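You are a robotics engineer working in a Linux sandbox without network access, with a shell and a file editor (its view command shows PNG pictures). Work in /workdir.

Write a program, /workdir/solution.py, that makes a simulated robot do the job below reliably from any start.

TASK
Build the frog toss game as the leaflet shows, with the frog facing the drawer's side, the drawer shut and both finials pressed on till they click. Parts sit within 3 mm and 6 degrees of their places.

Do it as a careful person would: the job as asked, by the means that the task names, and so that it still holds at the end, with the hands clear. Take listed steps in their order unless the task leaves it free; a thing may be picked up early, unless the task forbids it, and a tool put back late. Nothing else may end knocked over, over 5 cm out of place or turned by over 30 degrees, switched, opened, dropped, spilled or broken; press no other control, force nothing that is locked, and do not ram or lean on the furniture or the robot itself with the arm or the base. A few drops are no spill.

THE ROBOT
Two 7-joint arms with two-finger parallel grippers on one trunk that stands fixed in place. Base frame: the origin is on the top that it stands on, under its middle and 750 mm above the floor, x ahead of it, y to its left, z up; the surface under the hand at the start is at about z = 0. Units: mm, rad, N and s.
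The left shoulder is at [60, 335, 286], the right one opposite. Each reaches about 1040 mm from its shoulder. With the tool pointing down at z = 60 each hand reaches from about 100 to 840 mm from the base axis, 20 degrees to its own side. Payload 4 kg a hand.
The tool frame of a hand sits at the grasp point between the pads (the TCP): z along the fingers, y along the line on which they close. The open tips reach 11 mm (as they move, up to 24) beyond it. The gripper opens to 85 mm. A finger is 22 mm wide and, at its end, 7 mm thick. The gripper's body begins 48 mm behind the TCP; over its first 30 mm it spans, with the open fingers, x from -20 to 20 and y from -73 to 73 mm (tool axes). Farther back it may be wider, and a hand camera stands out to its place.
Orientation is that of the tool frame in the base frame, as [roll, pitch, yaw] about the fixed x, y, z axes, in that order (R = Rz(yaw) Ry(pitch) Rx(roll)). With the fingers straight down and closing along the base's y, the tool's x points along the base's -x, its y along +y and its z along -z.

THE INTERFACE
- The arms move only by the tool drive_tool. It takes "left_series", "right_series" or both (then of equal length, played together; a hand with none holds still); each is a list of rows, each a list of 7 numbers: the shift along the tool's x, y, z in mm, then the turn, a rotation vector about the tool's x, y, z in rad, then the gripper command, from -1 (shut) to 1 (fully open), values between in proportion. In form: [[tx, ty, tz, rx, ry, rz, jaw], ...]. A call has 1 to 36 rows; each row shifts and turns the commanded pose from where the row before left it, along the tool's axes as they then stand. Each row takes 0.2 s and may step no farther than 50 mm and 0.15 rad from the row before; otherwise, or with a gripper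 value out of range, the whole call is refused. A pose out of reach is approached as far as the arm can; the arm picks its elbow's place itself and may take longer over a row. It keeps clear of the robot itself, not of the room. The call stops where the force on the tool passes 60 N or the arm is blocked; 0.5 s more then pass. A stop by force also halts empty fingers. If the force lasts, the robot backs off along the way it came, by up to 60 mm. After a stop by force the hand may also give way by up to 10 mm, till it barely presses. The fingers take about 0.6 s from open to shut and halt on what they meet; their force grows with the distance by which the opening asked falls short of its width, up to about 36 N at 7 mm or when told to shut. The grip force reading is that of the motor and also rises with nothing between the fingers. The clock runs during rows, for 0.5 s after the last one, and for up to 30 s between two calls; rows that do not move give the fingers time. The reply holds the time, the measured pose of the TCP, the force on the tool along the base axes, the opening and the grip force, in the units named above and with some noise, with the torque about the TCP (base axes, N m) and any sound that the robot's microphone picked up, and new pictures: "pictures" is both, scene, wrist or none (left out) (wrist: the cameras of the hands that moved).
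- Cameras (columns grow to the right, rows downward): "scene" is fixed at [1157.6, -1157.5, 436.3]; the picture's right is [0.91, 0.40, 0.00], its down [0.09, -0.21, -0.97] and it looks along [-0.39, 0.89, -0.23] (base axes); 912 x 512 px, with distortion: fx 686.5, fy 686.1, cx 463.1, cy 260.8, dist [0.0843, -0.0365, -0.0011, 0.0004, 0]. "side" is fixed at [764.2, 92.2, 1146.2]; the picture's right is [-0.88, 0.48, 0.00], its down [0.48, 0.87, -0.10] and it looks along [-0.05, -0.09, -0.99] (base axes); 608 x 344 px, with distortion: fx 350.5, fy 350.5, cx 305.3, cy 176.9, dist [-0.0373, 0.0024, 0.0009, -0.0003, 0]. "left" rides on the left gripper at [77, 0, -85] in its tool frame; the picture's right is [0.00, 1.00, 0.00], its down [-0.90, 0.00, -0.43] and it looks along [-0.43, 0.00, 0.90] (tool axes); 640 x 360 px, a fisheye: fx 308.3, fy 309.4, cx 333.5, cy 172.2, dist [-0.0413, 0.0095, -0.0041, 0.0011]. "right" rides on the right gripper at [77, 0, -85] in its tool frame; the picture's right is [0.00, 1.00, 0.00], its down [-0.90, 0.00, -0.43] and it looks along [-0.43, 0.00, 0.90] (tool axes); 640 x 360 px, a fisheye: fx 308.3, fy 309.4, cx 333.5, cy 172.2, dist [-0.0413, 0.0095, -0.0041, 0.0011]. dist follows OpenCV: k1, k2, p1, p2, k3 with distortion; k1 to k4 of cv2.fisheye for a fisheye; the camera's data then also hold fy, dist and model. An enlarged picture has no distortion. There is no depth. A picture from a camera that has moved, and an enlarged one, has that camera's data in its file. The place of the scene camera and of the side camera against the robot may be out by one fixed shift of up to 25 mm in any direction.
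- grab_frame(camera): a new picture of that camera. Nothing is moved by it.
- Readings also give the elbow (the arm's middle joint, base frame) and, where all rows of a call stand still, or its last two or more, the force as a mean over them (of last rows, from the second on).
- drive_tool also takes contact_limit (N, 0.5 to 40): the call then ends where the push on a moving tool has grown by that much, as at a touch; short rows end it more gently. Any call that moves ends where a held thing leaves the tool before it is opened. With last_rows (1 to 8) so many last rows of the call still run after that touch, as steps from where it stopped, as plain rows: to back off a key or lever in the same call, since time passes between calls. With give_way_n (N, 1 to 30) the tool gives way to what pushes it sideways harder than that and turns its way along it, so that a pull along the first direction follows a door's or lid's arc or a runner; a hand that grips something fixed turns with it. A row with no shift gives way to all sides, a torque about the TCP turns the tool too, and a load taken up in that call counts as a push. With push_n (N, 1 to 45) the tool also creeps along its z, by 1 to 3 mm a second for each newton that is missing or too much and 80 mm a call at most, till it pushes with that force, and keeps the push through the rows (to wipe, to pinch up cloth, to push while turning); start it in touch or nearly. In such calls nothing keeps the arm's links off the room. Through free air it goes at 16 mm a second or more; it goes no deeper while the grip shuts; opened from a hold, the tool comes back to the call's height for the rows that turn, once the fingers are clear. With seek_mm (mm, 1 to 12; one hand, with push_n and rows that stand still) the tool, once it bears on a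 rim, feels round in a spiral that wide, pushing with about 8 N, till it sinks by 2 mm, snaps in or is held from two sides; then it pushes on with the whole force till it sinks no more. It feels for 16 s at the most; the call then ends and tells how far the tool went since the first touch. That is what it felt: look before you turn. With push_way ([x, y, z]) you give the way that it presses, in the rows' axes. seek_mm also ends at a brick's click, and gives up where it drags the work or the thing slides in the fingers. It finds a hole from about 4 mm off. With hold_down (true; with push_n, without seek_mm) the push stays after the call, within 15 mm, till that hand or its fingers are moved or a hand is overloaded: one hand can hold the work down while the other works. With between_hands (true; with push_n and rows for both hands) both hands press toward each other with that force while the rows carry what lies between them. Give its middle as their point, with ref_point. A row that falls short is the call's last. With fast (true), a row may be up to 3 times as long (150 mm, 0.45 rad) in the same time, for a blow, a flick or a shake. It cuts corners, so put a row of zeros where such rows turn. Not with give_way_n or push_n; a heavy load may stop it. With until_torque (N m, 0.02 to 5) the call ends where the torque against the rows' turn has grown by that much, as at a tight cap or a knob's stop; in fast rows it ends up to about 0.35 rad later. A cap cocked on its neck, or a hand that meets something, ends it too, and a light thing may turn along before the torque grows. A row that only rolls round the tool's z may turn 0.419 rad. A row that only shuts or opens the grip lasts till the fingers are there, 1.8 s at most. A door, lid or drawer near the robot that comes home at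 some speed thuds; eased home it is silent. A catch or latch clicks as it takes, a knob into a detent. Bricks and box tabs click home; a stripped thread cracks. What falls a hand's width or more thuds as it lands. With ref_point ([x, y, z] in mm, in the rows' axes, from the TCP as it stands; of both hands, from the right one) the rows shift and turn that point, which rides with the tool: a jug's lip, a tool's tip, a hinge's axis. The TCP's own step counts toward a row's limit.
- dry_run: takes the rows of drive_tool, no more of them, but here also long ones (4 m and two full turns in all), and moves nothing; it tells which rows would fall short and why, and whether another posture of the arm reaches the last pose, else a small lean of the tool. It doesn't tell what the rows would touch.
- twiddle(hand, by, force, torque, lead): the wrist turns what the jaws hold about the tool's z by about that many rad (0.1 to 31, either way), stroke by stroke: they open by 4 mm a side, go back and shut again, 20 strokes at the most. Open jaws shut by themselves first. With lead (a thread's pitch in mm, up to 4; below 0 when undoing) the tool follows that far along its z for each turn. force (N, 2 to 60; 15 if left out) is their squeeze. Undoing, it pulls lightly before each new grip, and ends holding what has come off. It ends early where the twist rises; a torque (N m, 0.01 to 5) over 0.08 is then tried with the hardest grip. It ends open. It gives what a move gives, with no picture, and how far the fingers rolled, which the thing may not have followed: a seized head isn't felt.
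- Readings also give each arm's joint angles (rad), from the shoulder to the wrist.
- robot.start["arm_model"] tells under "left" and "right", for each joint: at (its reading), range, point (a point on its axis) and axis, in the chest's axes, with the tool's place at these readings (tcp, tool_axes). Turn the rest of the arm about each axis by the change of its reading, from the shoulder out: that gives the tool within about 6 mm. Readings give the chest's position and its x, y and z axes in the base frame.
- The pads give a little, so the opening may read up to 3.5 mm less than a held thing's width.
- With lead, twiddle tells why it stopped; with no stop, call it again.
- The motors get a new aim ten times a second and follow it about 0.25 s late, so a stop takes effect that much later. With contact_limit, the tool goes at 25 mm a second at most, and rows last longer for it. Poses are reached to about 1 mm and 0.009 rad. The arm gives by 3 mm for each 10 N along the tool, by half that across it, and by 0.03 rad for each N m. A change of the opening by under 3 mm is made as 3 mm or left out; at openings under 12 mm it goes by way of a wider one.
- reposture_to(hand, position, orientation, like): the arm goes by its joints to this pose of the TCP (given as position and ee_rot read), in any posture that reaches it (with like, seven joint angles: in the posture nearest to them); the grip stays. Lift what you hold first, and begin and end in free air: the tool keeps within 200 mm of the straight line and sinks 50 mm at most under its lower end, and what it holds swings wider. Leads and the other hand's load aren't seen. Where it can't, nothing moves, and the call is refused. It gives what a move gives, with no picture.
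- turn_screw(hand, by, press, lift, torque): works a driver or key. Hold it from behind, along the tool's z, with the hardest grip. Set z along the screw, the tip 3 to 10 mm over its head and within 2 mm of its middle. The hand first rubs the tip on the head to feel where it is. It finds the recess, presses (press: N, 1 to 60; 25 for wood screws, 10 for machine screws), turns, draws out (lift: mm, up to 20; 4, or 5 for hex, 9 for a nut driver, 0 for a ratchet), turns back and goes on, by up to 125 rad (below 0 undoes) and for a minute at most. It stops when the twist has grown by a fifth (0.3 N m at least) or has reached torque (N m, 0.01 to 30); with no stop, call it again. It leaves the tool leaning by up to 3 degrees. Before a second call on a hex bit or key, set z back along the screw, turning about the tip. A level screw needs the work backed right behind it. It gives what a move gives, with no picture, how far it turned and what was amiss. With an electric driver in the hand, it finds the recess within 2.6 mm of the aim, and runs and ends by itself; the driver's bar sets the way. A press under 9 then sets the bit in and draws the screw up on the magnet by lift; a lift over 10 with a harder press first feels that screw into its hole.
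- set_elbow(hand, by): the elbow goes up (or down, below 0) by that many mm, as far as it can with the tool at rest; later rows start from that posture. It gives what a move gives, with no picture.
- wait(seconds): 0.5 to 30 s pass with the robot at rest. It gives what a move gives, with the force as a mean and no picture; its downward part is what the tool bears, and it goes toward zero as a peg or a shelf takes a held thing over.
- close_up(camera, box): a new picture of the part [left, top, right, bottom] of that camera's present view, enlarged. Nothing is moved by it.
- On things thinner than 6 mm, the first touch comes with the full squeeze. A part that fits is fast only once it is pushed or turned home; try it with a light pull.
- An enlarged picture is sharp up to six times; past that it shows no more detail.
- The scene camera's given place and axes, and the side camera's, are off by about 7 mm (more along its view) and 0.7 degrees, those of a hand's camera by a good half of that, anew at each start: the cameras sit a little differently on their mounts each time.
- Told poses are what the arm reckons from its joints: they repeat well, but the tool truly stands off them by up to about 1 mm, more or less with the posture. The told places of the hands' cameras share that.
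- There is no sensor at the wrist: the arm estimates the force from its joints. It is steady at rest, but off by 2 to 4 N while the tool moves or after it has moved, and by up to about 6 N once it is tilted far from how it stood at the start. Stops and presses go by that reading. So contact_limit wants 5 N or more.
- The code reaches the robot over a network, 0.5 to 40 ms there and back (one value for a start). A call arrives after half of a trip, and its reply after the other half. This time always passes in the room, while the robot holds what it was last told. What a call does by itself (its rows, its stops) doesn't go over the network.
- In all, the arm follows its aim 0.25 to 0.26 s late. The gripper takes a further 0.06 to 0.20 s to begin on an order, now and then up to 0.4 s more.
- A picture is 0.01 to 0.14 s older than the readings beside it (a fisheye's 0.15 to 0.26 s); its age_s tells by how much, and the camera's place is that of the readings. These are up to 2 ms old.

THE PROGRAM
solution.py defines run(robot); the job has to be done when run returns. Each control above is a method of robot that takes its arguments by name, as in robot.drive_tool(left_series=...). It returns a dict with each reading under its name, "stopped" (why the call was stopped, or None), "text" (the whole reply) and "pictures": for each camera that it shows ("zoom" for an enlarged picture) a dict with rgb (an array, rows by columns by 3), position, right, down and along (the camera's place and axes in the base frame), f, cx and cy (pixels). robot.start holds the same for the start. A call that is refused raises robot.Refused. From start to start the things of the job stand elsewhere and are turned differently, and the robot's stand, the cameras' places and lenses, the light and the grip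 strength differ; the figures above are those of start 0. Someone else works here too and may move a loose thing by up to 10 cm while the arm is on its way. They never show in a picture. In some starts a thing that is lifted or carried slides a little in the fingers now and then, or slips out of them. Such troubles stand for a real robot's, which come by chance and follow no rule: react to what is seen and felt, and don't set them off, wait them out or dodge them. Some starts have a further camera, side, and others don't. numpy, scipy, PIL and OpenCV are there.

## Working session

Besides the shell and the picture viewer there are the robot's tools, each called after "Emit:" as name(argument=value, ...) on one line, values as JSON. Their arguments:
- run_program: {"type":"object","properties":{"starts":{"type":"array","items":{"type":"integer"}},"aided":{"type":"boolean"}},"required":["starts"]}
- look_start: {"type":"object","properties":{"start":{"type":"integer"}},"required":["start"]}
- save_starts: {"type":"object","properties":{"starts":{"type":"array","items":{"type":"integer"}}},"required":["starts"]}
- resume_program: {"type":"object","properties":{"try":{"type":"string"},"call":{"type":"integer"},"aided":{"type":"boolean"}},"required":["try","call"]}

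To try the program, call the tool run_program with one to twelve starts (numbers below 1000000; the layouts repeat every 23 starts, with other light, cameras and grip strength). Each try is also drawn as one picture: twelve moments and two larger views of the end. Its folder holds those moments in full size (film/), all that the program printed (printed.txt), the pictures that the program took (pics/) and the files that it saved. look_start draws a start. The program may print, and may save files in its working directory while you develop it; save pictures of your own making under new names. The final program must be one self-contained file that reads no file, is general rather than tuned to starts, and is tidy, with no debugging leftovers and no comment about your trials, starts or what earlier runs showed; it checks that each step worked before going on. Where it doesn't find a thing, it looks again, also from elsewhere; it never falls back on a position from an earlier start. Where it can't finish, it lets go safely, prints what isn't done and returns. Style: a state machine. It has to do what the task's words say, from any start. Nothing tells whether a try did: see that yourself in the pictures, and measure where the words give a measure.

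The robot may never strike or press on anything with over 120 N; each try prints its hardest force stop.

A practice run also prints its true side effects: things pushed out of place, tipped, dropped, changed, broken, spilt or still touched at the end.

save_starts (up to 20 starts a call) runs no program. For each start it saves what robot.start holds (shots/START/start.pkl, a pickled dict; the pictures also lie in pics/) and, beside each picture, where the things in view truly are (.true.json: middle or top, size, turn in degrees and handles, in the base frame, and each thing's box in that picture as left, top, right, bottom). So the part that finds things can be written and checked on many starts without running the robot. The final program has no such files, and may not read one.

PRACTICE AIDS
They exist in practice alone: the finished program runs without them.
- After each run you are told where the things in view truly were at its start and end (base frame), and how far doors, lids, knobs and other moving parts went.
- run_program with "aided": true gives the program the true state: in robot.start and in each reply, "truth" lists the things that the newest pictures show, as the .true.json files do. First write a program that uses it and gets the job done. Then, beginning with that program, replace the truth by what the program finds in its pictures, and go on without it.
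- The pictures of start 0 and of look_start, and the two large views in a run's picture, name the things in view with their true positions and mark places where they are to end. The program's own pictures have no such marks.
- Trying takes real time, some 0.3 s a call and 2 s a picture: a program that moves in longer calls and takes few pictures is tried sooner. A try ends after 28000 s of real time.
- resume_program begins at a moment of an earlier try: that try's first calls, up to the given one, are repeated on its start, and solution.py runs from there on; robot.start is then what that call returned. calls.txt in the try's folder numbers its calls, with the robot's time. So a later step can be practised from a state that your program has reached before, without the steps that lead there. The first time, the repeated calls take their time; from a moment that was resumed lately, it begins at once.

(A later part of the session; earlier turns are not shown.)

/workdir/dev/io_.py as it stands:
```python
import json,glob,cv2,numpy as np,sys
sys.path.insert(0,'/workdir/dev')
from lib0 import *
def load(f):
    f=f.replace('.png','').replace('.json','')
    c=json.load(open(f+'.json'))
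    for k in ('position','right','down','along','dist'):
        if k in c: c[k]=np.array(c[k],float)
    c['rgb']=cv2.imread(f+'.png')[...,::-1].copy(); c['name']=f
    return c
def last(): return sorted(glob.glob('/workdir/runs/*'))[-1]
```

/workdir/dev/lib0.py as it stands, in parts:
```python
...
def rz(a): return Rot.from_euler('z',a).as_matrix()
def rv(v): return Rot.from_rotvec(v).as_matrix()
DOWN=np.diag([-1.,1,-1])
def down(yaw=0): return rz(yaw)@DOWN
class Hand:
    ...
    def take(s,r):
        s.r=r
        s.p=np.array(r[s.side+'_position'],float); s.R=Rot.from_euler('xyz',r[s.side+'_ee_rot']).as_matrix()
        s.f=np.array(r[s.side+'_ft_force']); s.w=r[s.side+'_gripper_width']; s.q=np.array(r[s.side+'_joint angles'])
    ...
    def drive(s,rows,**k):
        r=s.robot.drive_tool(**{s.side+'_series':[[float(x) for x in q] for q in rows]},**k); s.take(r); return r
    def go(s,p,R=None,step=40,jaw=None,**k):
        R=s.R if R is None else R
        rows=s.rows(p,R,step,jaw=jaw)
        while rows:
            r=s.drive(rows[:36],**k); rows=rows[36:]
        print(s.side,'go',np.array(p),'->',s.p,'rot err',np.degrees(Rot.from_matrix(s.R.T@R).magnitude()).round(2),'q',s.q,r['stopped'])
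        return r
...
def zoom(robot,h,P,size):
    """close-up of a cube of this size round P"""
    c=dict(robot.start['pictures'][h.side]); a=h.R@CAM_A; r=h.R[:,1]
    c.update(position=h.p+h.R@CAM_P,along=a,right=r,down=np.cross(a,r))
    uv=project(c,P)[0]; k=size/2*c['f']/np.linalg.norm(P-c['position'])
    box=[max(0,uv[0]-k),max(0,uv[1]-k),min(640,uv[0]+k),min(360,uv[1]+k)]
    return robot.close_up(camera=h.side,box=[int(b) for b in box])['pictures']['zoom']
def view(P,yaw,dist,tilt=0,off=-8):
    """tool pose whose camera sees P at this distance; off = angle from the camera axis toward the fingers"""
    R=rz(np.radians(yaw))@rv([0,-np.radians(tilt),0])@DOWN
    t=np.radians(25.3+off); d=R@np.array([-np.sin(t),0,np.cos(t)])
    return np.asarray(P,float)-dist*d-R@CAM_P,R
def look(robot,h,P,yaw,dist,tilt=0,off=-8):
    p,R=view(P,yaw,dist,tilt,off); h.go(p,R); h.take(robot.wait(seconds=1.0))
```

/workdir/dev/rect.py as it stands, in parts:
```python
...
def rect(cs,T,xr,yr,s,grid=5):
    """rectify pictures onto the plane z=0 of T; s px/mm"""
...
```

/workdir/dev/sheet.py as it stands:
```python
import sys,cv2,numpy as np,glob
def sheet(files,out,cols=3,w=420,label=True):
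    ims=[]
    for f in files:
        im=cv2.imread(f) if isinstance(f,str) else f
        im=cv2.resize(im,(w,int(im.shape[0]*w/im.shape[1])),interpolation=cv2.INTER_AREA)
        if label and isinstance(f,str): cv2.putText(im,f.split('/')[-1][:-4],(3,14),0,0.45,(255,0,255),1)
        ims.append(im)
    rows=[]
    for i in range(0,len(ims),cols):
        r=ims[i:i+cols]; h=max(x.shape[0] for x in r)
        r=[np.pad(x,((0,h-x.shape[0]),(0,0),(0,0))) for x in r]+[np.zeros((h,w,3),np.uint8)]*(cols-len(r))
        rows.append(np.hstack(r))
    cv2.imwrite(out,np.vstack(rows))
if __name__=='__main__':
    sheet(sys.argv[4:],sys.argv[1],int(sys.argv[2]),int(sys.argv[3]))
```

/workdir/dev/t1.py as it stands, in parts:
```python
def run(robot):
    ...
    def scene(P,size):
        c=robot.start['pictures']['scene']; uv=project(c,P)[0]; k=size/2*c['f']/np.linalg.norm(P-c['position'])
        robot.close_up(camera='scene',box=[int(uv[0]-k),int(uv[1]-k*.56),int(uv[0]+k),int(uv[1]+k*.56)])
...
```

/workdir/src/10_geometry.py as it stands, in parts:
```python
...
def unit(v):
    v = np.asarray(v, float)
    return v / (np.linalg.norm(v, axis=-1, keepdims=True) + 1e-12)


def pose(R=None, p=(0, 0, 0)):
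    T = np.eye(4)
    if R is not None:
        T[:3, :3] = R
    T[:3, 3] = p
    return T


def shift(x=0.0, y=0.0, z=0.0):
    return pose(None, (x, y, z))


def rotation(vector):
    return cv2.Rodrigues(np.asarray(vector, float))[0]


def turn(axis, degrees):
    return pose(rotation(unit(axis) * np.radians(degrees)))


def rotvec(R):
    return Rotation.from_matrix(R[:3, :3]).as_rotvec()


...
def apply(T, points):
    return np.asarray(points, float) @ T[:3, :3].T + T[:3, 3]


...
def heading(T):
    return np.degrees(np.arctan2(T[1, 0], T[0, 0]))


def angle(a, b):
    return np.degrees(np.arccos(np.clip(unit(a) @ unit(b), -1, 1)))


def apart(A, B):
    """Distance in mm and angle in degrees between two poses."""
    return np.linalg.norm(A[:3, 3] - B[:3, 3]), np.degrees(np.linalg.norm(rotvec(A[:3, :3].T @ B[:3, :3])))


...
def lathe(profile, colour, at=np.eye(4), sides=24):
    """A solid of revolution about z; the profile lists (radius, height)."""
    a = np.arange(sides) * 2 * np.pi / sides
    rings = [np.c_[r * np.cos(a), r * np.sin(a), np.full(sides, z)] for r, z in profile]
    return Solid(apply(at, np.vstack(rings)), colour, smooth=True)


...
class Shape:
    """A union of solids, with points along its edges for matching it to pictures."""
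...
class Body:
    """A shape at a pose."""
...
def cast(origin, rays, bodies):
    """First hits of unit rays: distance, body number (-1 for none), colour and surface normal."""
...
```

View /workdir/view/a.png

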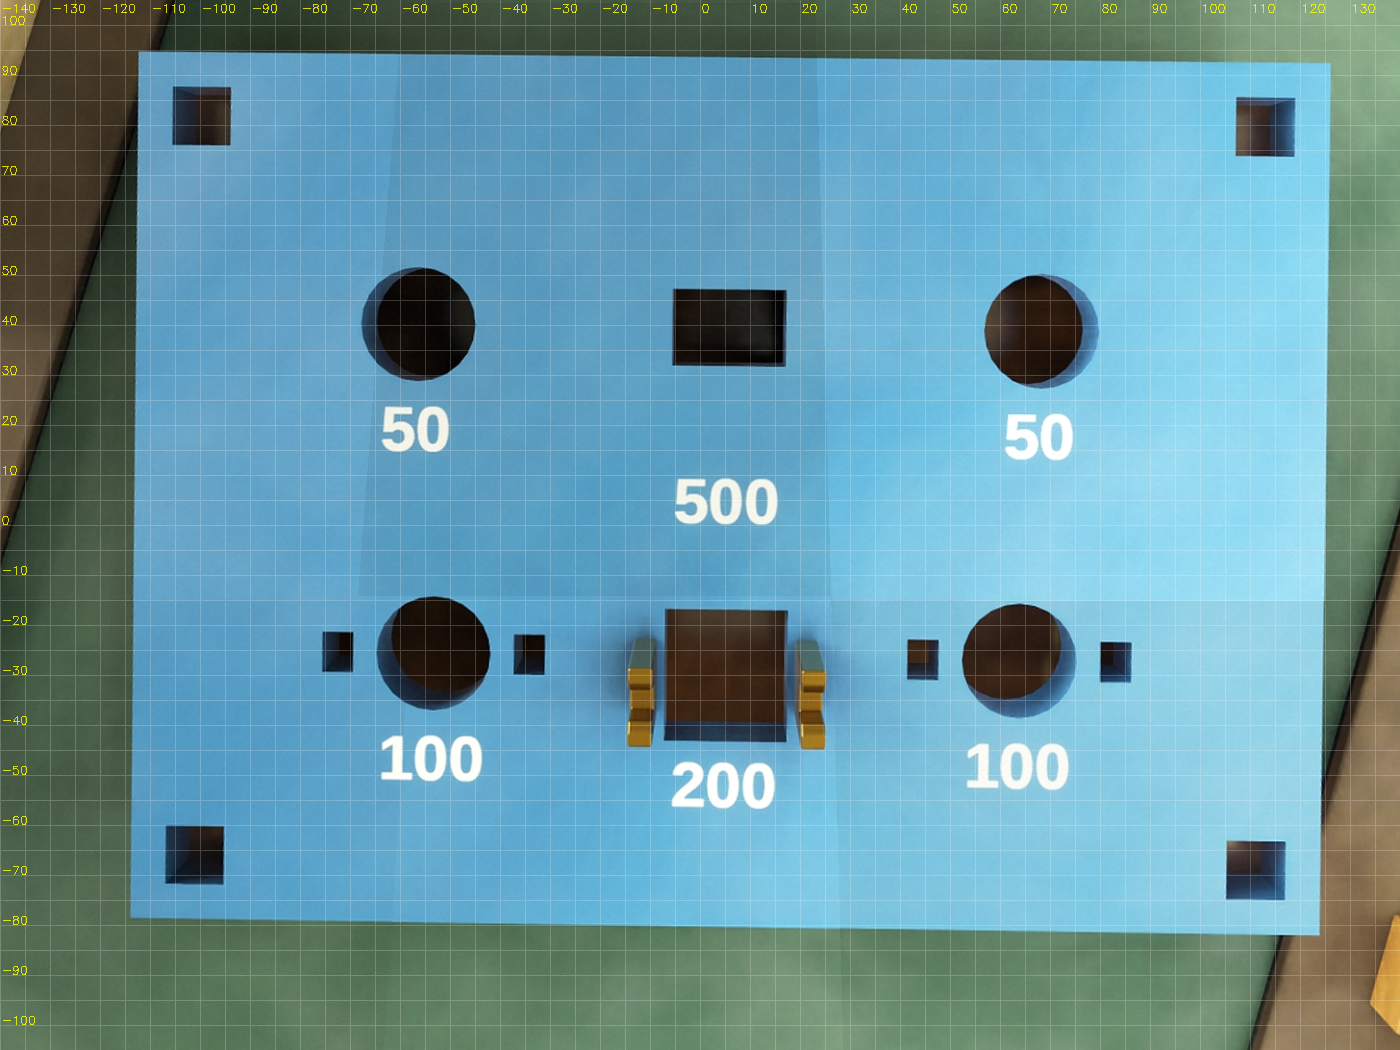

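```bash
cd /workdir; cat > src/30_vision.py <<'E'


# --------------------------------------------------------------------------------------
# Pictures, and the matching of shapes to their edges
# --------------------------------------------------------------------------------------

class Lens:
    """The projection of a camera or of an enlarged picture."""

    def __init__(self, picture):
        self.f = np.array([picture["f"], picture.get("fy", picture["f"])])
        self.centre = np.array([picture["cx"], picture["cy"]])
        self.model, self.k = picture.get("model"), picture.get("dist")
        self.size = np.array(picture["rgb"].shape[1::-1])

    def project(self, points):
        x, z, k = points[..., :2], points[..., 2:], self.k
        if self.model == "fisheye":
            r = np.linalg.norm(x, axis=-1, keepdims=True) + 1e-9
            t = np.arctan2(r, z)
            x = x / r * t * (1 + k[0] * t ** 2 + k[1] * t ** 4 + k[2] * t ** 6 + k[3] * t ** 8)
            return np.where(t < 1.3, x * self.f + self.centre, -1e4)
        x = x / np.maximum(z, 1e-6)
        if self.model:
            r2 = np.minimum((x * x).sum(-1, keepdims=True), 1.2)
            p = np.array([k[3], k[2]])
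            x = x * (1 + k[0] * r2 + k[1] * r2 ** 2 + k[4] * r2 ** 3 + 2 * (x @ p)[..., None]) + r2 * p
        return np.where(z > 1, np.clip(x * self.f + self.centre, -1e4, 1e4), -1e4)

    def inside(self, pixels, margin=2):
        return ((pixels >= margin) & (pixels <= self.size - 1 - margin)).all(-1)


def told_pose(picture):
    axes = np.array([picture["right"], picture["down"], picture["along"]], float).T
    return pose(Rotation.from_matrix(axes).as_matrix(), picture["position"])


class Joint:
    """A pose that a fit may adjust: along and about its own axes, within the given spreads."""

    def __init__(self, T, spread_mm, spread_degrees):
        self.T, self.rest = T.copy(), T.copy()
        self.spread = np.r_[np.broadcast_to(spread_mm, 3), np.radians(np.broadcast_to(spread_degrees, 3))]

    @property
    def offset(self):
        change = inv(self.rest) @ self.T
        return np.r_[change[:3, 3], rotvec(change)]

    def adjust(self, step):
        self.T = self.T @ pose(rotation(step[3:]), step[:3])


def chain_pose(chain):
    """Multiplies a chain of joints and fixed poses; also gives each joint's own pose in the base frame."""
    T, joints = np.eye(4), []
    for link in chain:
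        T = T @ (link.T if isinstance(link, Joint) else link)
        if isinstance(link, Joint):
            joints.append((link, T))
    return T, joints


class View:
    """A picture, the chain of poses that leads to its camera, and the robot's own parts in it."""

    def __init__(self, picture, chain, robot_parts=()):
        self.lens, self.rgb, self.chain = Lens(picture), picture["rgb"], chain
        self.robot_parts = list(robot_parts)
        self.smooth = cv2.GaussianBlur(self.rgb, (0, 0), 0.8)

    @property
    def T(self):
        return chain_pose(self.chain)[0]

    def project(self, points):
        return self.lens.project(apply(inv(self.T), points))

    def sample(self, pixels, image=None):
        image = self.smooth if image is None else image
        grid = pixels.reshape(len(pixels), -1, 2).astype(np.float32)
        values = cv2.remap(image, grid, None, cv2.INTER_LINEAR, borderMode=cv2.BORDER_REPLICATE)
        return values.reshape(pixels.shape[:-1] + image.shape[2:]).astype(np.float32)


class Edges:
    """The edges of a body that one view should show, and where the picture has edges near them."""

    STEPS = 41

    def __init__(self, view, body, chain, others, reach, most=260, outline_only=False):
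        self.view, self.chain, self.count = view, chain, 0
        camera, shape, T = view.T, body.shape, chain_pose(chain)[0]
        eye = apply(inv(T), camera[:3, 3])
        facing = (shape.faces * (eye - shape.marks)[:, None]).sum(-1) > 0
        index = np.flatnonzero(np.where(shape.sharp, facing.any(1), facing[:, 0] != facing[:, 1]))
        index = index[view.lens.inside(view.project(apply(T, shape.marks[index])), 4)]
        index = index[np.linspace(0, len(index) - 1, min(len(index), 3 * most)).astype(int)]
        if not len(index):
            return
        to = apply(T, shape.marks[index]) - camera[:3, 3]
        depth, ray = np.linalg.norm(to, axis=1), unit(to)
        along = shape.tangents[index] @ T[:3, :3].T
        across = np.cross(along, ray)
        upright = np.linalg.norm(across, axis=1) > 0.25
        across = unit(across)
        pixel = depth / view.lens.f[0]
        aside = np.maximum(0.45, 1.2 * pixel)[:, None] * across
        scene = [Body(shape, T)] + [b for b in others if b is not body] + view.robot_parts
        hits = cast(camera[:3, 3], unit(np.vstack([to, to - aside, to + aside])), scene)
        distance, which, colour, normal = (h.reshape(3, len(index), *h.shape[1:]) for h in hits)
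        own = which[1:] == 0
        outline = own[0] != own[1]
        crease = own.all(0) & (((normal[1] * normal[2]).sum(1) < 0.6) | (colour[1] != colour[2])
                               | (np.abs(distance[1] - distance[2]) > 6 + 8 * pixel))
        covered = (~own & (distance[1:] < depth - 1)).any(0)
        wanted = outline | (crease & ((colour[1] != colour[2]) | (not outline_only)))
        keep = np.flatnonzero(upright & wanted & ~covered & (distance[0] > depth - 0.6))
        keep = keep[np.linspace(0, len(keep) - 1, min(len(keep), most)).astype(int)]
        if len(keep) < 4:
            return
        self.count, self.index, self.marks = len(keep), index[keep], shape.marks[index[keep]]
        self.depth, self.pixel, self.colours = depth[keep], pixel[keep], colour[1:, keep]
        self.own, self.across = own[:, keep], across[keep] @ camera[:3, :3]
        self.search(to[keep] @ camera[:3, :3], along[keep] @ camera[:3, :3], reach)

    def search(self, points, along, reach):
        """Finds the three best edges on a line across each point."""
        step = np.maximum(2 * reach / (self.STEPS - 1), 0.6 * self.pixel)
        t = (np.arange(self.STEPS) - self.STEPS // 2) * step[:, None]
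        line = points[:, None] + t[..., None] * self.across[:, None]
        strip = np.maximum(self.pixel, step / 2)[:, None, None] * along[:, None]
        pixels = [self.view.lens.project(line + k * strip) for k in (-1.2, 0, 1.2)]
        rgb = sum(self.view.sample(p) for p in pixels) / 3
        level = rgb.mean(-1, keepdims=True)
        change = (rgb[:, 2:] - rgb[:, :-2]) / (25 + (level[:, 2:] + level[:, :-2]) / 2)
        tint = change - change.mean(-1, keepdims=True)
        strength = np.sqrt((change ** 2).mean(-1) + 3 * (tint ** 2).mean(-1))
        strength *= self.view.lens.inside(pixels[1])[:, 1:-1]
        a, b, c = strength[:, :-2], strength[:, 1:-1], strength[:, 2:]
        worth = np.where((b > a) & (b >= c), b * b / (b * b + 0.06 ** 2), 0) * self.plausible(rgb)
        place = t[:, 2:-2] + step[:, None] * np.clip((a - c) / (2 * (a - 2 * b + c) - 1e-9), -0.5, 0.5)
        worth *= np.sqrt(b / (b.max(1, keepdims=True) + 1e-9)) * (np.abs(place) < reach + 2 * step[:, None])
        best = np.argsort(-worth, axis=1)[:, :3]
        self.places, self.worth = np.take_along_axis(place, best, 1), np.take_along_axis(worth, best, 1)

    def plausible(self, rgb):
        return 1.0

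    def measure(self, tolerance):
        """For each point: its place in the base frame, how far it is off its edge, and a weight."""
        camera = self.view.T
        points = apply(chain_pose(self.chain)[0], self.marks)
        local = apply(inv(camera), points)
        now = (local * self.across).sum(1) * self.depth / np.linalg.norm(local, axis=1)
        off = now[:, None] - self.places
        pull = self.worth * np.exp(-0.5 * (off / np.maximum(tolerance, 0.8 * self.pixel)[:, None]) ** 2)
        total = pull.sum(1)
        return points, self.across @ camera[:3, :3].T, (pull * off).sum(1) / (total + 1e-9), total / (total + 0.15)


def normal_equations(edge_sets, joints, tolerance):
    """Rows and right-hand side of the least-squares step for the joints."""
    column = {id(j): 6 * k for k, j in enumerate(joints)}
    rows, offs = [], []
    for edges in edge_sets:
        points, across, off, weight = edges.measure(tolerance)
        J = np.zeros((edges.count, 6 * len(joints)))
        for sign, chain in ((1, edges.chain), (-1, edges.view.chain)):
            for joint, T in chain_pose(chain)[1]:
                if id(joint) in column:
                    k = column[id(joint)]
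                    J[:, k:k + 3] += sign * across @ T[:3, :3]
                    J[:, k + 3:k + 6] += sign * np.cross(points - T[:3, 3], across) @ T[:3, :3]
        noise = np.hypot(0.5 * tolerance + 0.1, 0.7 * edges.pixel) * np.sqrt(1 + edges.count / 60)
        scale = np.sqrt(weight) / noise
        rows.append(J * scale[:, None])
        offs.append(off * scale)
    rows.append(np.diag(np.concatenate([1 / j.spread for j in joints])))
    offs.append(np.concatenate([j.offset / j.spread for j in joints]))
    return np.vstack(rows), np.concatenate(offs)


def fit(views, targets, joints, others=(), reaches=(4.0, 2.0, 1.0), **options):
    """Adjusts the joints till the targets' edges lie on those in the pictures.

    Each target is a body and the chain that gives its pose. Returns, for each target, the share of
    its expected edges that were found.
    """
    edge_sets = []
    for reach in reaches:
        scene = [b for b, _ in targets] + [b for b in others if all(b is not t for t, _ in targets)]
        for body, chain in targets:
            body.T = chain_pose(chain)[0]
        edge_sets = [Edges(view, body, chain, scene, reach, **options) for view in views for body, chain in targets]
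        edge_sets = [e for e in edge_sets if e.count]
        for tolerance in np.array([0.7, 0.5, 0.35, 0.25, 0.25]) * reach:
            if joints:
                J, off = normal_equations(edge_sets, joints, tolerance)
                step = np.linalg.solve(J.T @ J, -J.T @ off)
                for k, joint in enumerate(joints):
                    joint.adjust(step[6 * k:6 * k + 6])
    shares = []
    for body, chain in targets:
        body.T = chain_pose(chain)[0]
        found = [e.measure(0.4)[3] for e in edge_sets if e.chain is chain]
        shares.append(float(np.concatenate(found).mean()) / 0.87 if found else 0.0)
    fit.last = edge_sets
    return shares
E
cat > dev/dv.py <<'E'
import sys,glob,json,os,time,pickle,re
sys.path.insert(0,'/workdir/dev')
import numpy as np, cv2
np.set_printoptions(precision=2,suppress=True,linewidth=170)
for _f in sorted(glob.glob('/workdir/src/*.py')):
    exec(compile(open(_f).read(),_f,'exec'),globals())
from sheet import sheet
def load(f):
    f=f.replace('.png','').replace('.json','')
    c=json.load(open(f+'.json'))
    for k in ('position','right','down','along','dist'):
        if k in c: c[k]=np.array(c[k],float)
    c['rgb']=cv2.imread(f+'.png')[...,::-1].copy(); c['name']=f
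    return c
def last(): return sorted(glob.glob('/workdir/runs/*'))[-1]
def run_dir(n): return glob.glob(f'/workdir/runs/{n:03d}_*')[0]
def draw(view,bodies,others=(),scale=1,col=(255,0,255),crop=None,size=None):
    im=view.rgb[...,::-1].copy(); o=np.zeros(2); 
    if crop is not None:
        uv=view.project(np.vstack([b.vertices for b in bodies])); lo=uv.min(0); hi=uv.max(0); c=(lo+hi)/2; r=(hi-lo).max()/2*crop
        o=c-r; scale=size/(2*r)
        im=cv2.warpAffine(im,np.array([[scale,0,-o[0]*scale],[0,scale,-o[1]*scale]]),(size,size))
    elif scale!=1: im=cv2.warpAffine(im,np.array([[scale,0,0],[0,scale,0.]]),(int(im.shape[1]*scale),int(im.shape[0]*scale)))
    for b in bodies:
        e=Edges(view,b,[b.T],list(bodies)+list(others),1.0,most=900)
        if not e.count: continue
        for p in (view.project(apply(b.T,e.marks))-o)*scale: cv2.circle(im,(int(round(p[0]*4)),int(round(p[1]*4))),4,col,-1,cv2.LINE_AA,2)
    return im
def hand_views(run,nums,mount,wobble=(0.5,0.08)):
    """views of zoom pictures of one hand; pictures from the same place share a wobble joint"""
    vs=[];js=[];prev=None
    for n in nums:
        fs=glob.glob(f'{run_dir(run)}/pics/{n:03d}_*.png')
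        if not fs: continue
        c=load(fs[0]); T=told_pose(c)
        if prev is None or apart(prev,T)[0]>5: js.append(Joint(np.eye(4),*wobble))
        prev=T; v=View(c,[T,js[-1],mount]); v.name=n; vs.append(v)
    return vs,js
def fit_dims(views,targets,joints,dims,free,others=(),reaches=(3,2,1,1),prior=2.0,**opt):
    """targets: (builder(dims)->Shape, chain)"""
    d0=dict(dims)
    for reach in reaches:
      for tol in (0.6*reach,0.3*reach):
        bodies=[Body(b(dims),chain_pose(ch)[0]) for b,ch in targets]
        es=[];owner=[]
        for v in views:
            for k,(b,ch) in enumerate(targets):
                e=Edges(v,bodies[k],ch,bodies+list(others),reach,**opt)
                if e.count: es.append(e); owner.append(k)
        dV=[[(b({**dims,f:dims[f]+0.01}).vertices-bodies[k].shape.vertices)/0.01 for f in free] for k,(b,ch) in enumerate(targets)]
        tot=np.zeros(len(free))
        dM=[]
        for e,k in zip(es,owner):
            s=bodies[k].shape; en=s.ends[e.index]; sh=s.share[e.index]
            dM.append(np.array([d[en[:,0]]*(1-sh)+d[en[:,1]]*sh for d in dV[k]]).reshape(len(free),e.count,3))
        for it in range(3):
            J,off=normal_equations(es,joints,tol)
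            D=[]
            for e,m in zip(es,dM):
                pts,ac,o,w=e.measure(tol); R=chain_pose(e.chain)[0][:3,:3]
                sc=np.sqrt(w)/(np.hypot(0.5*tol+0.1,0.7*e.pixel)*np.sqrt(1+e.count/60))
                D.append(((m@R.T)*ac).sum(-1).T*sc[:,None])
            D=np.vstack(D+[np.zeros((6*len(joints),len(free)))])
            A=np.block([[J,D],[np.zeros((len(free),J.shape[1])),np.eye(len(free))/prior]])
            r=np.r_[off,[(dims[f]-d0[f])/prior for f in free]]
            H=A.T@A; st=np.linalg.solve(H,-A.T@r)
            for k,j in enumerate(joints): j.adjust(st[6*k:6*k+6])
            sd=st[6*len(joints):]
            for f,x in zip(free,sd): dims[f]+=x
            for e,m in zip(es,dM): e.marks=e.marks+np.tensordot(sd,m,1)
    sig=np.sqrt(np.diag(np.linalg.inv(H)))[6*len(joints):]
    print(' '.join(f'{f}={dims[f]:.2f}({s:.2f})' for f,s in zip(free,sig)))
    w=np.concatenate([e.measure(0.3)[3] for e in es]); o=np.concatenate([e.measure(0.3)[2] for e in es])
    print('found',w.mean().round(2),'rms',np.sqrt((w*o*o).sum()/w.sum()).round(3))
    return [Body(b(dims),chain_pose(ch)[0]) for b,ch in targets]
def show(T): return f'{T[:3,3]} rot {np.degrees(rotvec(T))} head {heading(T):.2f} tilt {angle(T[:3,2],EZ):.2f}'
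def off(j): o=j.offset; return np.r_[o[:3],np.degrees(o[3:])]
E
cat > dev/f_cab.py <<'E'
from dv import *
def cab(d):
    z=d['top']; S=[box(130,95,(z-d['slab'],z),BLUE),box(130,95,(0,z-d['slab']),WOOD)]
    def hole(x,y,a,b): S.append(box((x-a/2,x+a/2),(y-b/2,y+b/2),(z-.3,z+.02),DARK))
    for s in (-1,1):
        for t in (-1,1):
            hole(s*d['px'],t*d['py'],d['pw'],d['pw']); hole(s*d['bx']+t*d['bs'],d['by'],d['bw'],d['bl'])
            S.append(box(np.sort([s*d['k0'],s*d['k1']]),np.sort([d['wy']+t*d['slot'],d['wy']+t*d['kw']]),(z,d['kt']),BRASS))
        S.append(box(np.sort([s*d['k0'],s*d['k1']]),(d['wy']-d['slot'],d['wy']+d['slot']),(z,d['ks']),BRASS))
        S.append(lathe([(d['r'],z-.3),(d['r'],z+.02)],DARK,shift(s*d['bx'],d['by'])))
        S.append(lathe([(d['r'],z-.3),(d['r'],z+.02)],DARK,shift(s*d['rx'],d['ry'])))
    hole(0,d['fy'],d['fw'],d['fl']); hole(0,d['wy'],d['ww'],d['wl'])
    return Shape(S,2.0)
D=dict(top=67,slab=14,px=116,py=81,pw=12.8,bx=64,bs=21,by=-36,bw=6.8,bl=8.8,k0=16,k1=21,wy=-40,slot=3,kw=8,kt=96,ks=84,r=12.5,rx=68,ry=36,fy=36,fw=24.8,fl=16.8,ww=26.8,wl=28.8)
if __name__=='__main__':
    mount=Joint(np.eye(4),4,0.5)
    vs,js=hand_views(8,[*range(6,13),*range(16,24),*range(27,34),*range(38,45),47,48,49,51],mount)
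    C=Joint(shift(558,54,0)@turn(EZ,105),(5,5,.01),(.01,.01,2))
    b=Body(cab(D),C.T)
    t=time.time(); print(fit([v for v in vs if v.name in(6,16,27,38)],[(b,[C])],[C,mount],reaches=(12,8,4,2)),time.time()-t,show(C.T),off(mount))
    bs=fit_dims(vs,[(cab,[C])],[C,mount]+js,D,list(D))
    print(show(C.T),off(mount)); [print(off(j)) for j in js]
    sheet([draw(v,bs) for v in vs if v.name in (9,12,47,51)],'/workdir/view/a.png',2,640)
E
cd dev; python3 f_cab.py
```

```text
[0.937889808312016] 0.11164402961730957 [556.52  52.74   0.  ] rot [  0.     0.   104.39] head 104.39 tilt 0.00 [-2.92  0.39 -0.07 -0.17 -0.53 -0.23]
top=66.07(0.84) slab=16.44(0.75) px=115.95(0.05) py=80.97(0.04) pw=12.51(0.06) bx=63.98(0.03) bs=20.99(0.04) by=-36.03(0.03) bw=6.48(0.09) bl=8.48(0.09) k0=15.13(0.06) k1=19.87(0.06) wy=-40.05(0.05) slot=3.11(0.09) kw=7.85(0.08) kt=92.91(0.89) ks=82.71(0.97) r=12.35(0.02) rx=68.02(0.04) ry=35.97(0.04) fy=36.00(0.06) fw=24.36(0.14) fl=16.45(0.11) ww=26.43(0.14) wl=28.54(0.12)
found 0.85 rms 0.136
[557.03  53.1   -0.  ] rot [  0.     0.01 104.38] head 104.38 tilt 0.01 [-2.93  0.95  0.65 -0.02 -0.54 -0.21]
[-0.03 -0.08 -0.08 -0.1   0.01 -0.01]
[-0.09  0.12  0.14 -0.04 -0.09 -0.05]
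[ 0.06 -0.11 -0.08  0.07 -0.05 -0.02]
[ 0.05  0.04 -0.23 -0.02  0.07  0.03]
[-0.04  0.04  0.26  0.09  0.05  0.05]
```

View /workdir/view/a.png

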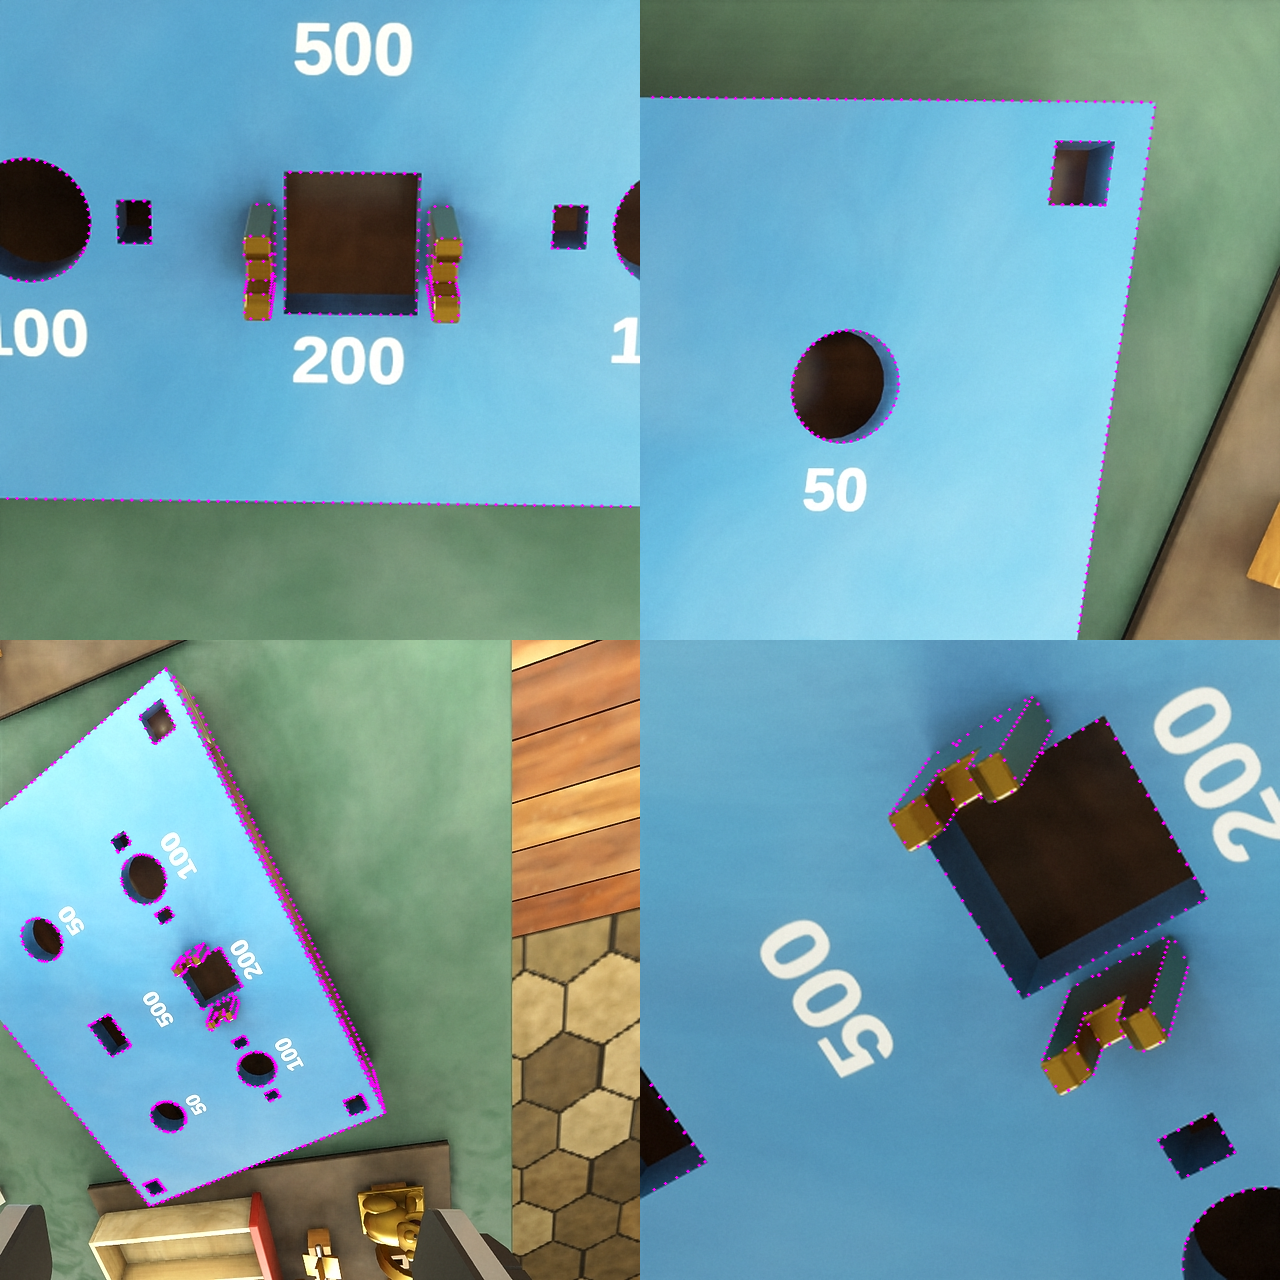

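```bash
cd /workdir; python3 - <<'E'
s=open('src/30_vision.py').read()
old=s[s.index("        level = rgb.mean(-1, keepdims=True)\n"):s.index("        best = np.argsort(-worth")]
new='''        change = rgb[:, 2:] - rgb[:, :-2]
        tint = change - change.mean(-1, keepdims=True)
        strength = np.sqrt((change ** 2).mean(-1) + 3 * (tint ** 2).mean(-1))
        strength *= self.view.lens.inside(pixels[1])[:, 1:-1]
        a, b, c = strength[:, :-2], strength[:, 1:-1], strength[:, 2:]
        place = t[:, 2:-2] + step[:, None] * np.clip((a - c) / (2 * (a - 2 * b + c) - 1e-9), -0.5, 0.5)
        contrast = b / (25 + rgb[:, 2:-2].mean(-1))
        worth = np.where((b > a) & (b >= c), contrast ** 2 / (contrast ** 2 + 0.06 ** 2), 0) * self.plausible(rgb)
        worth *= np.sqrt(contrast / (contrast.max(1, keepdims=True) + 1e-9))
        worth *= np.abs(place) < reach + 2 * step[:, None]
'''
open('src/30_vision.py','w').write(s.replace(old,new))
E
cd dev; python3 f_cab.py | head -3; cd ..
cat > dev/t1.py <<'E'
def run(robot):
    L=Hand(robot,'left'); R=Hand(robot,'right'); A=np.array
    def scene(P,size):
        c=robot.start['pictures']['scene']; uv=project(c,P)[0]; k=size/2*c['f']/np.linalg.norm(P-c['position'])
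        robot.close_up(camera='scene',box=[int(uv[0]-k),int(uv[1]-k*.56),int(uv[0]+k),int(uv[1]+k*.56)])
    import pickle; log=[]
    def note(n): log.append((n,{k:v for k,v in R.r.items() if k not in('pictures','truth')}))
    # left camera looks horizontally toward -y
    L.go([400,330,330],down(np.radians(80)))
    L.go([400,300,300],rz(np.radians(80))@rv([0,np.radians(20),0])@DOWN)
    L.go([420,250,300],down(np.radians(180)))
    L.go([420,250,300],down(np.radians(260)))
    P=A([480,-130,250.])
    look(robot,L,P+[0,0,70],270,330,65,-12)
    for yaw in (0,-90,-180):
        R.go(P,down(np.radians(yaw)))
        for jaw in (1,0,-0.85):
            R.drive([[0,0,0,0,0,0,jaw]]*4); R.take(robot.wait(seconds=1.0)); note((yaw,jaw))
            print(yaw,jaw,R.w,R.r['right_gripper_force'])
            zoom(robot,L,P+[0,0,40],170)
            if jaw==1: zoom(robot,L,P+[0,0,120],380); scene(P+[0,0,80],450)
            if yaw==0: robot.close_up(camera='right',box=[150,170,520,360]); robot.grab_frame(camera='right')
    pickle.dump(log,open('log.pkl','wb'))
E
cat dev/lib0.py dev/t1.py > solution.py
```

```text
[0.955430205045032] 0.12001752853393555 [556.52  52.77  -0.  ] rot [  0.    0.  104.4] head 104.40 tilt 0.00 [-2.84  0.77 -0.49 -0.14 -0.54 -0.24]
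top=65.93(0.84) slab=16.22(0.75) px=116.00(0.05) py=81.00(0.04) pw=12.69(0.06) bx=63.99(0.03) bs=20.99(0.04) by=-36.04(0.03) bw=6.69(0.09) bl=8.69(0.09) k0=15.13(0.06) k1=19.90(0.06) wy=-40.06(0.05) slot=3.08(0.09) kw=7.87(0.08) kt=93.01(0.89) ks=82.70(0.96) r=12.45(0.02) rx=68.02(0.04) ry=35.98(0.04) fy=35.99(0.06) fw=24.64(0.14) fl=16.71(0.11) ww=26.59(0.14) wl=28.73(0.12)
found 0.85 rms 0.106
```

Emit:
run_program(starts=[0])

```text
start 0: the program ran to its end; ended at 49 s after 48 calls; force stops 0; side effects: none; picture: runs/011_start0/film.png
truly, at the start (base frame, mm): frog game cabinet middle [558.0, 54.0, 48.0], turned 105.0 degrees; short post middle [510.0, 260.0, 40.0], turned 90.0 degrees; short post middle [515.0, 301.0, 38.0], turned 5.0 degrees; tall post middle [635.0, 260.0, 77.0], turned 90.0 degrees; tall post middle [700.0, 260.0, 77.0], turned 90.0 degrees; back board middle [610.0, 455.0, 61.0], turned 180.0 degrees; front rail middle [610.0, 413.0, 23.0], turned 180.0 degrees; side fence middle [645.0, 371.0, 58.0], turned 180.0 degrees; side fence middle [645.0, 329.0, 58.0], turned 180.0 degrees; brass bridge middle [728.0, -381.0, 27.0], turned -81.0 degrees; brass bridge middle [686.0, -226.0, 31.0], turned 155.0 degrees; brass frog middle [683.0, -173.0, 40.0], turned 88.0 degrees; paddle wheel middle [613.0, -221.0, 30.0], turned 88.0 degrees; token drawer middle [502.0, -247.0, 30.0], turned 88.0 degrees; finial middle [597.0, -396.0, 12.0], turned -4.0 degrees; finial middle [611.0, -301.0, 20.0], turned 88.0 degrees
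truly, at the end (base frame, mm): frog game cabinet middle [558.0, 54.0, 48.0], turned 105.0 degrees; short post middle [510.0, 260.0, 40.0], turned 90.0 degrees; short post middle [515.0, 301.0, 38.0], turned 5.0 degrees; tall post middle [635.0, 260.0, 77.0], turned 90.0 degrees; tall post middle [700.0, 260.0, 77.0], turned 90.0 degrees; back board middle [610.0, 455.0, 61.0], turned 180.0 degrees; front rail middle [610.0, 413.0, 23.0], turned 180.0 degrees; side fence middle [645.0, 371.0, 58.0], turned 180.0 degrees; side fence middle [645.0, 329.0, 58.0], turned 180.0 degrees; brass bridge middle [728.0, -381.0, 27.0], turned -81.0 degrees; brass bridge middle [686.0, -226.0, 31.0], turned 155.0 degrees; brass frog middle [683.0, -173.0, 40.0], turned 88.0 degrees; paddle wheel middle [613.0, -221.0, 30.0], turned 88.0 degrees; token drawer middle [502.0, -247.0, 30.0], turned 88.0 degrees; finial middle [597.0, -396.0, 12.0], turned -4.0 degrees; finial middle [611.0, -301.0, 20.0], turned 88.0 degrees
left go [400 330 330] -> [399.4 330.4 329.9] rot err 0.09 q [-0.13  0.08 -0.14  1.7   0.01  1.36  1.74] None
left go [400 300 300] -> [400.4 299.8 299.4] rot err 0.38 q [-0.28  0.18 -0.09  1.75 -0.31  1.36  2.03] None
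left go [420 250 300] -> [420.7 250.1 300.3] rot err 0.3 q [ 0.14  0.16 -0.09  1.7   0.01  1.27 -0.23] None
left go [420 250 300] -> [418.9 249.9 300.4] rot err 0.36 q [ 0.26  0.16  0.06  1.71 -0.01  1.27 -1.6 ] None
left go [480.    83.57 420.78] -> [479.1  83.7 420.8] rot err 0.49 q [-0.07  0.33  0.01  1.67 -1.14  1.47 -1.14] None
right go [ 480. -130.  250.] -> [ 480.1 -129.4  249.4] rot err 0.28 q [-0.01  0.52 -0.72  1.49  0.35  1.26  2.39] None
0 1 85.2 0.1
0 0 42.3 0.1
0 -0.85 6.9 0.0
right go [ 480. -130.  250.] -> [ 480.4 -129.9  250.1] rot err 0.2 q [ 0.21  0.45 -0.35  1.5   0.16  1.22  0.99] None
-90 1 84.9 0.1
-90 0 42.9 0.1
-90 -0.85 5.7 0.1
right go [ 480. -130.  250.] -> [ 479.6 -129.3  250.2] rot err 0.4 q [ 0.44  0.42 -0.    1.51  0.    1.21 -0.45] None
-180 1 85.2 0.1
-180 0 42.3 0.1
-180 -0.85 6.9 0.0
```

```bash
cd /workdir; d=$(ls -d runs/*|tail -1); python3 dev/sheet.py view/a.png 6 270 $(ls $d/pics/*.png | grep -v 000_ )
```

```text
(no output)
```

View /workdir/view/a.png

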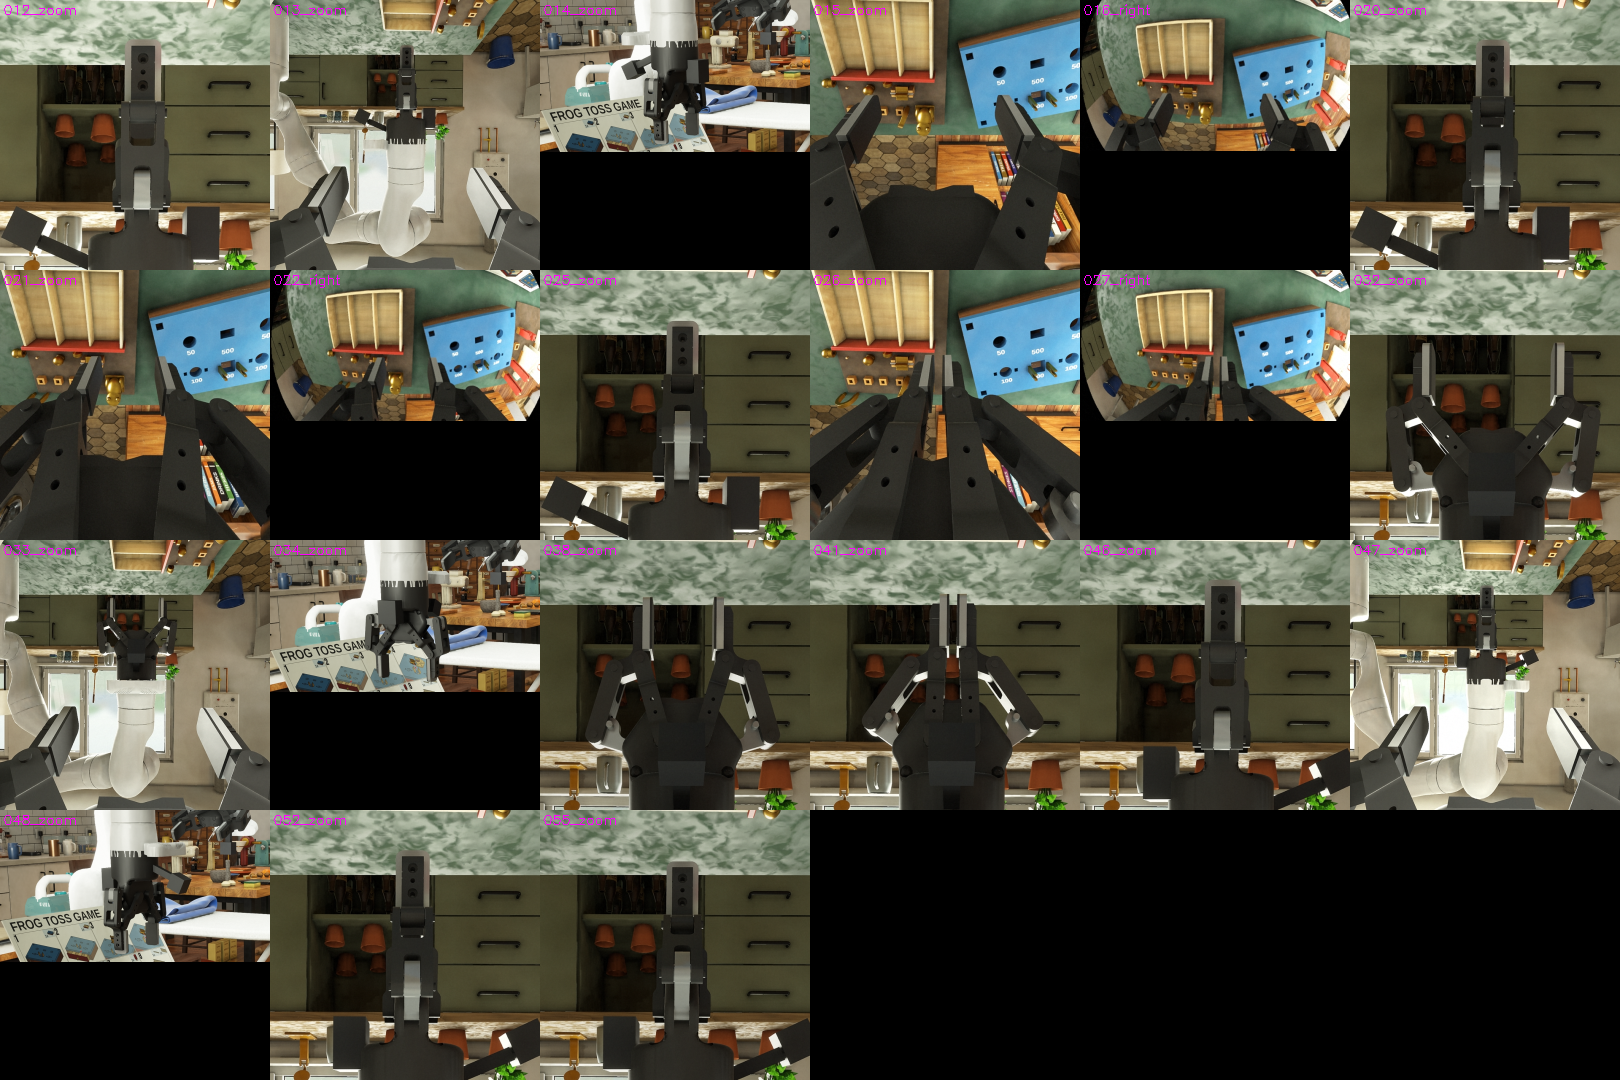

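```bash
cd /workdir/dev; cat > g1.py <<'E'
from rect import *
import pickle
d='/workdir/runs/011_start0'
log=dict(pickle.load(open(d+'/log.pkl','rb')))
def tool(k):
    r=log[k]; T=np.eye(4); T[:3,:3]=Rot.from_euler('xyz',r['right_ee_rot']).as_matrix(); T[:3,3]=r['right_position']; return T
XZ=np.array([[1,0,0,0],[0,0,-1,0],[0,1,0,0],[0,0,0,1.]]); YZ=np.array([[0,0,1,0],[1,0,0,0],[0,1,0,0],[0,0,0,1.]])
def g(im): return (255*(im/255.)**0.55).astype(np.uint8)
def L(*n):
    cs=[load(f'{d}/pics/{i:03d}_zoom') for i in n]
    for c in cs: c['rgb']=g(c['rgb'])
    return cs
a=rect(L(13,12),tool((0,1))@XZ,(-70,110),(-200,35),4,10)
b=rect(L(33,32),tool((-90,1))@YZ,(-85,85),(-200,35),4,10)
c=rect(L(41),tool((-90,-.85))@YZ,(-70,20),(-100,35),4,10)
e=rect(L(38),tool((-90,0))@YZ,(-70,20),(-65,35),4,10)
cv2.imwrite('/workdir/view/a.png',np.hstack([a,b,np.vstack([c,e])]))
E
python3 g1.py
```

```text
(no output)
```

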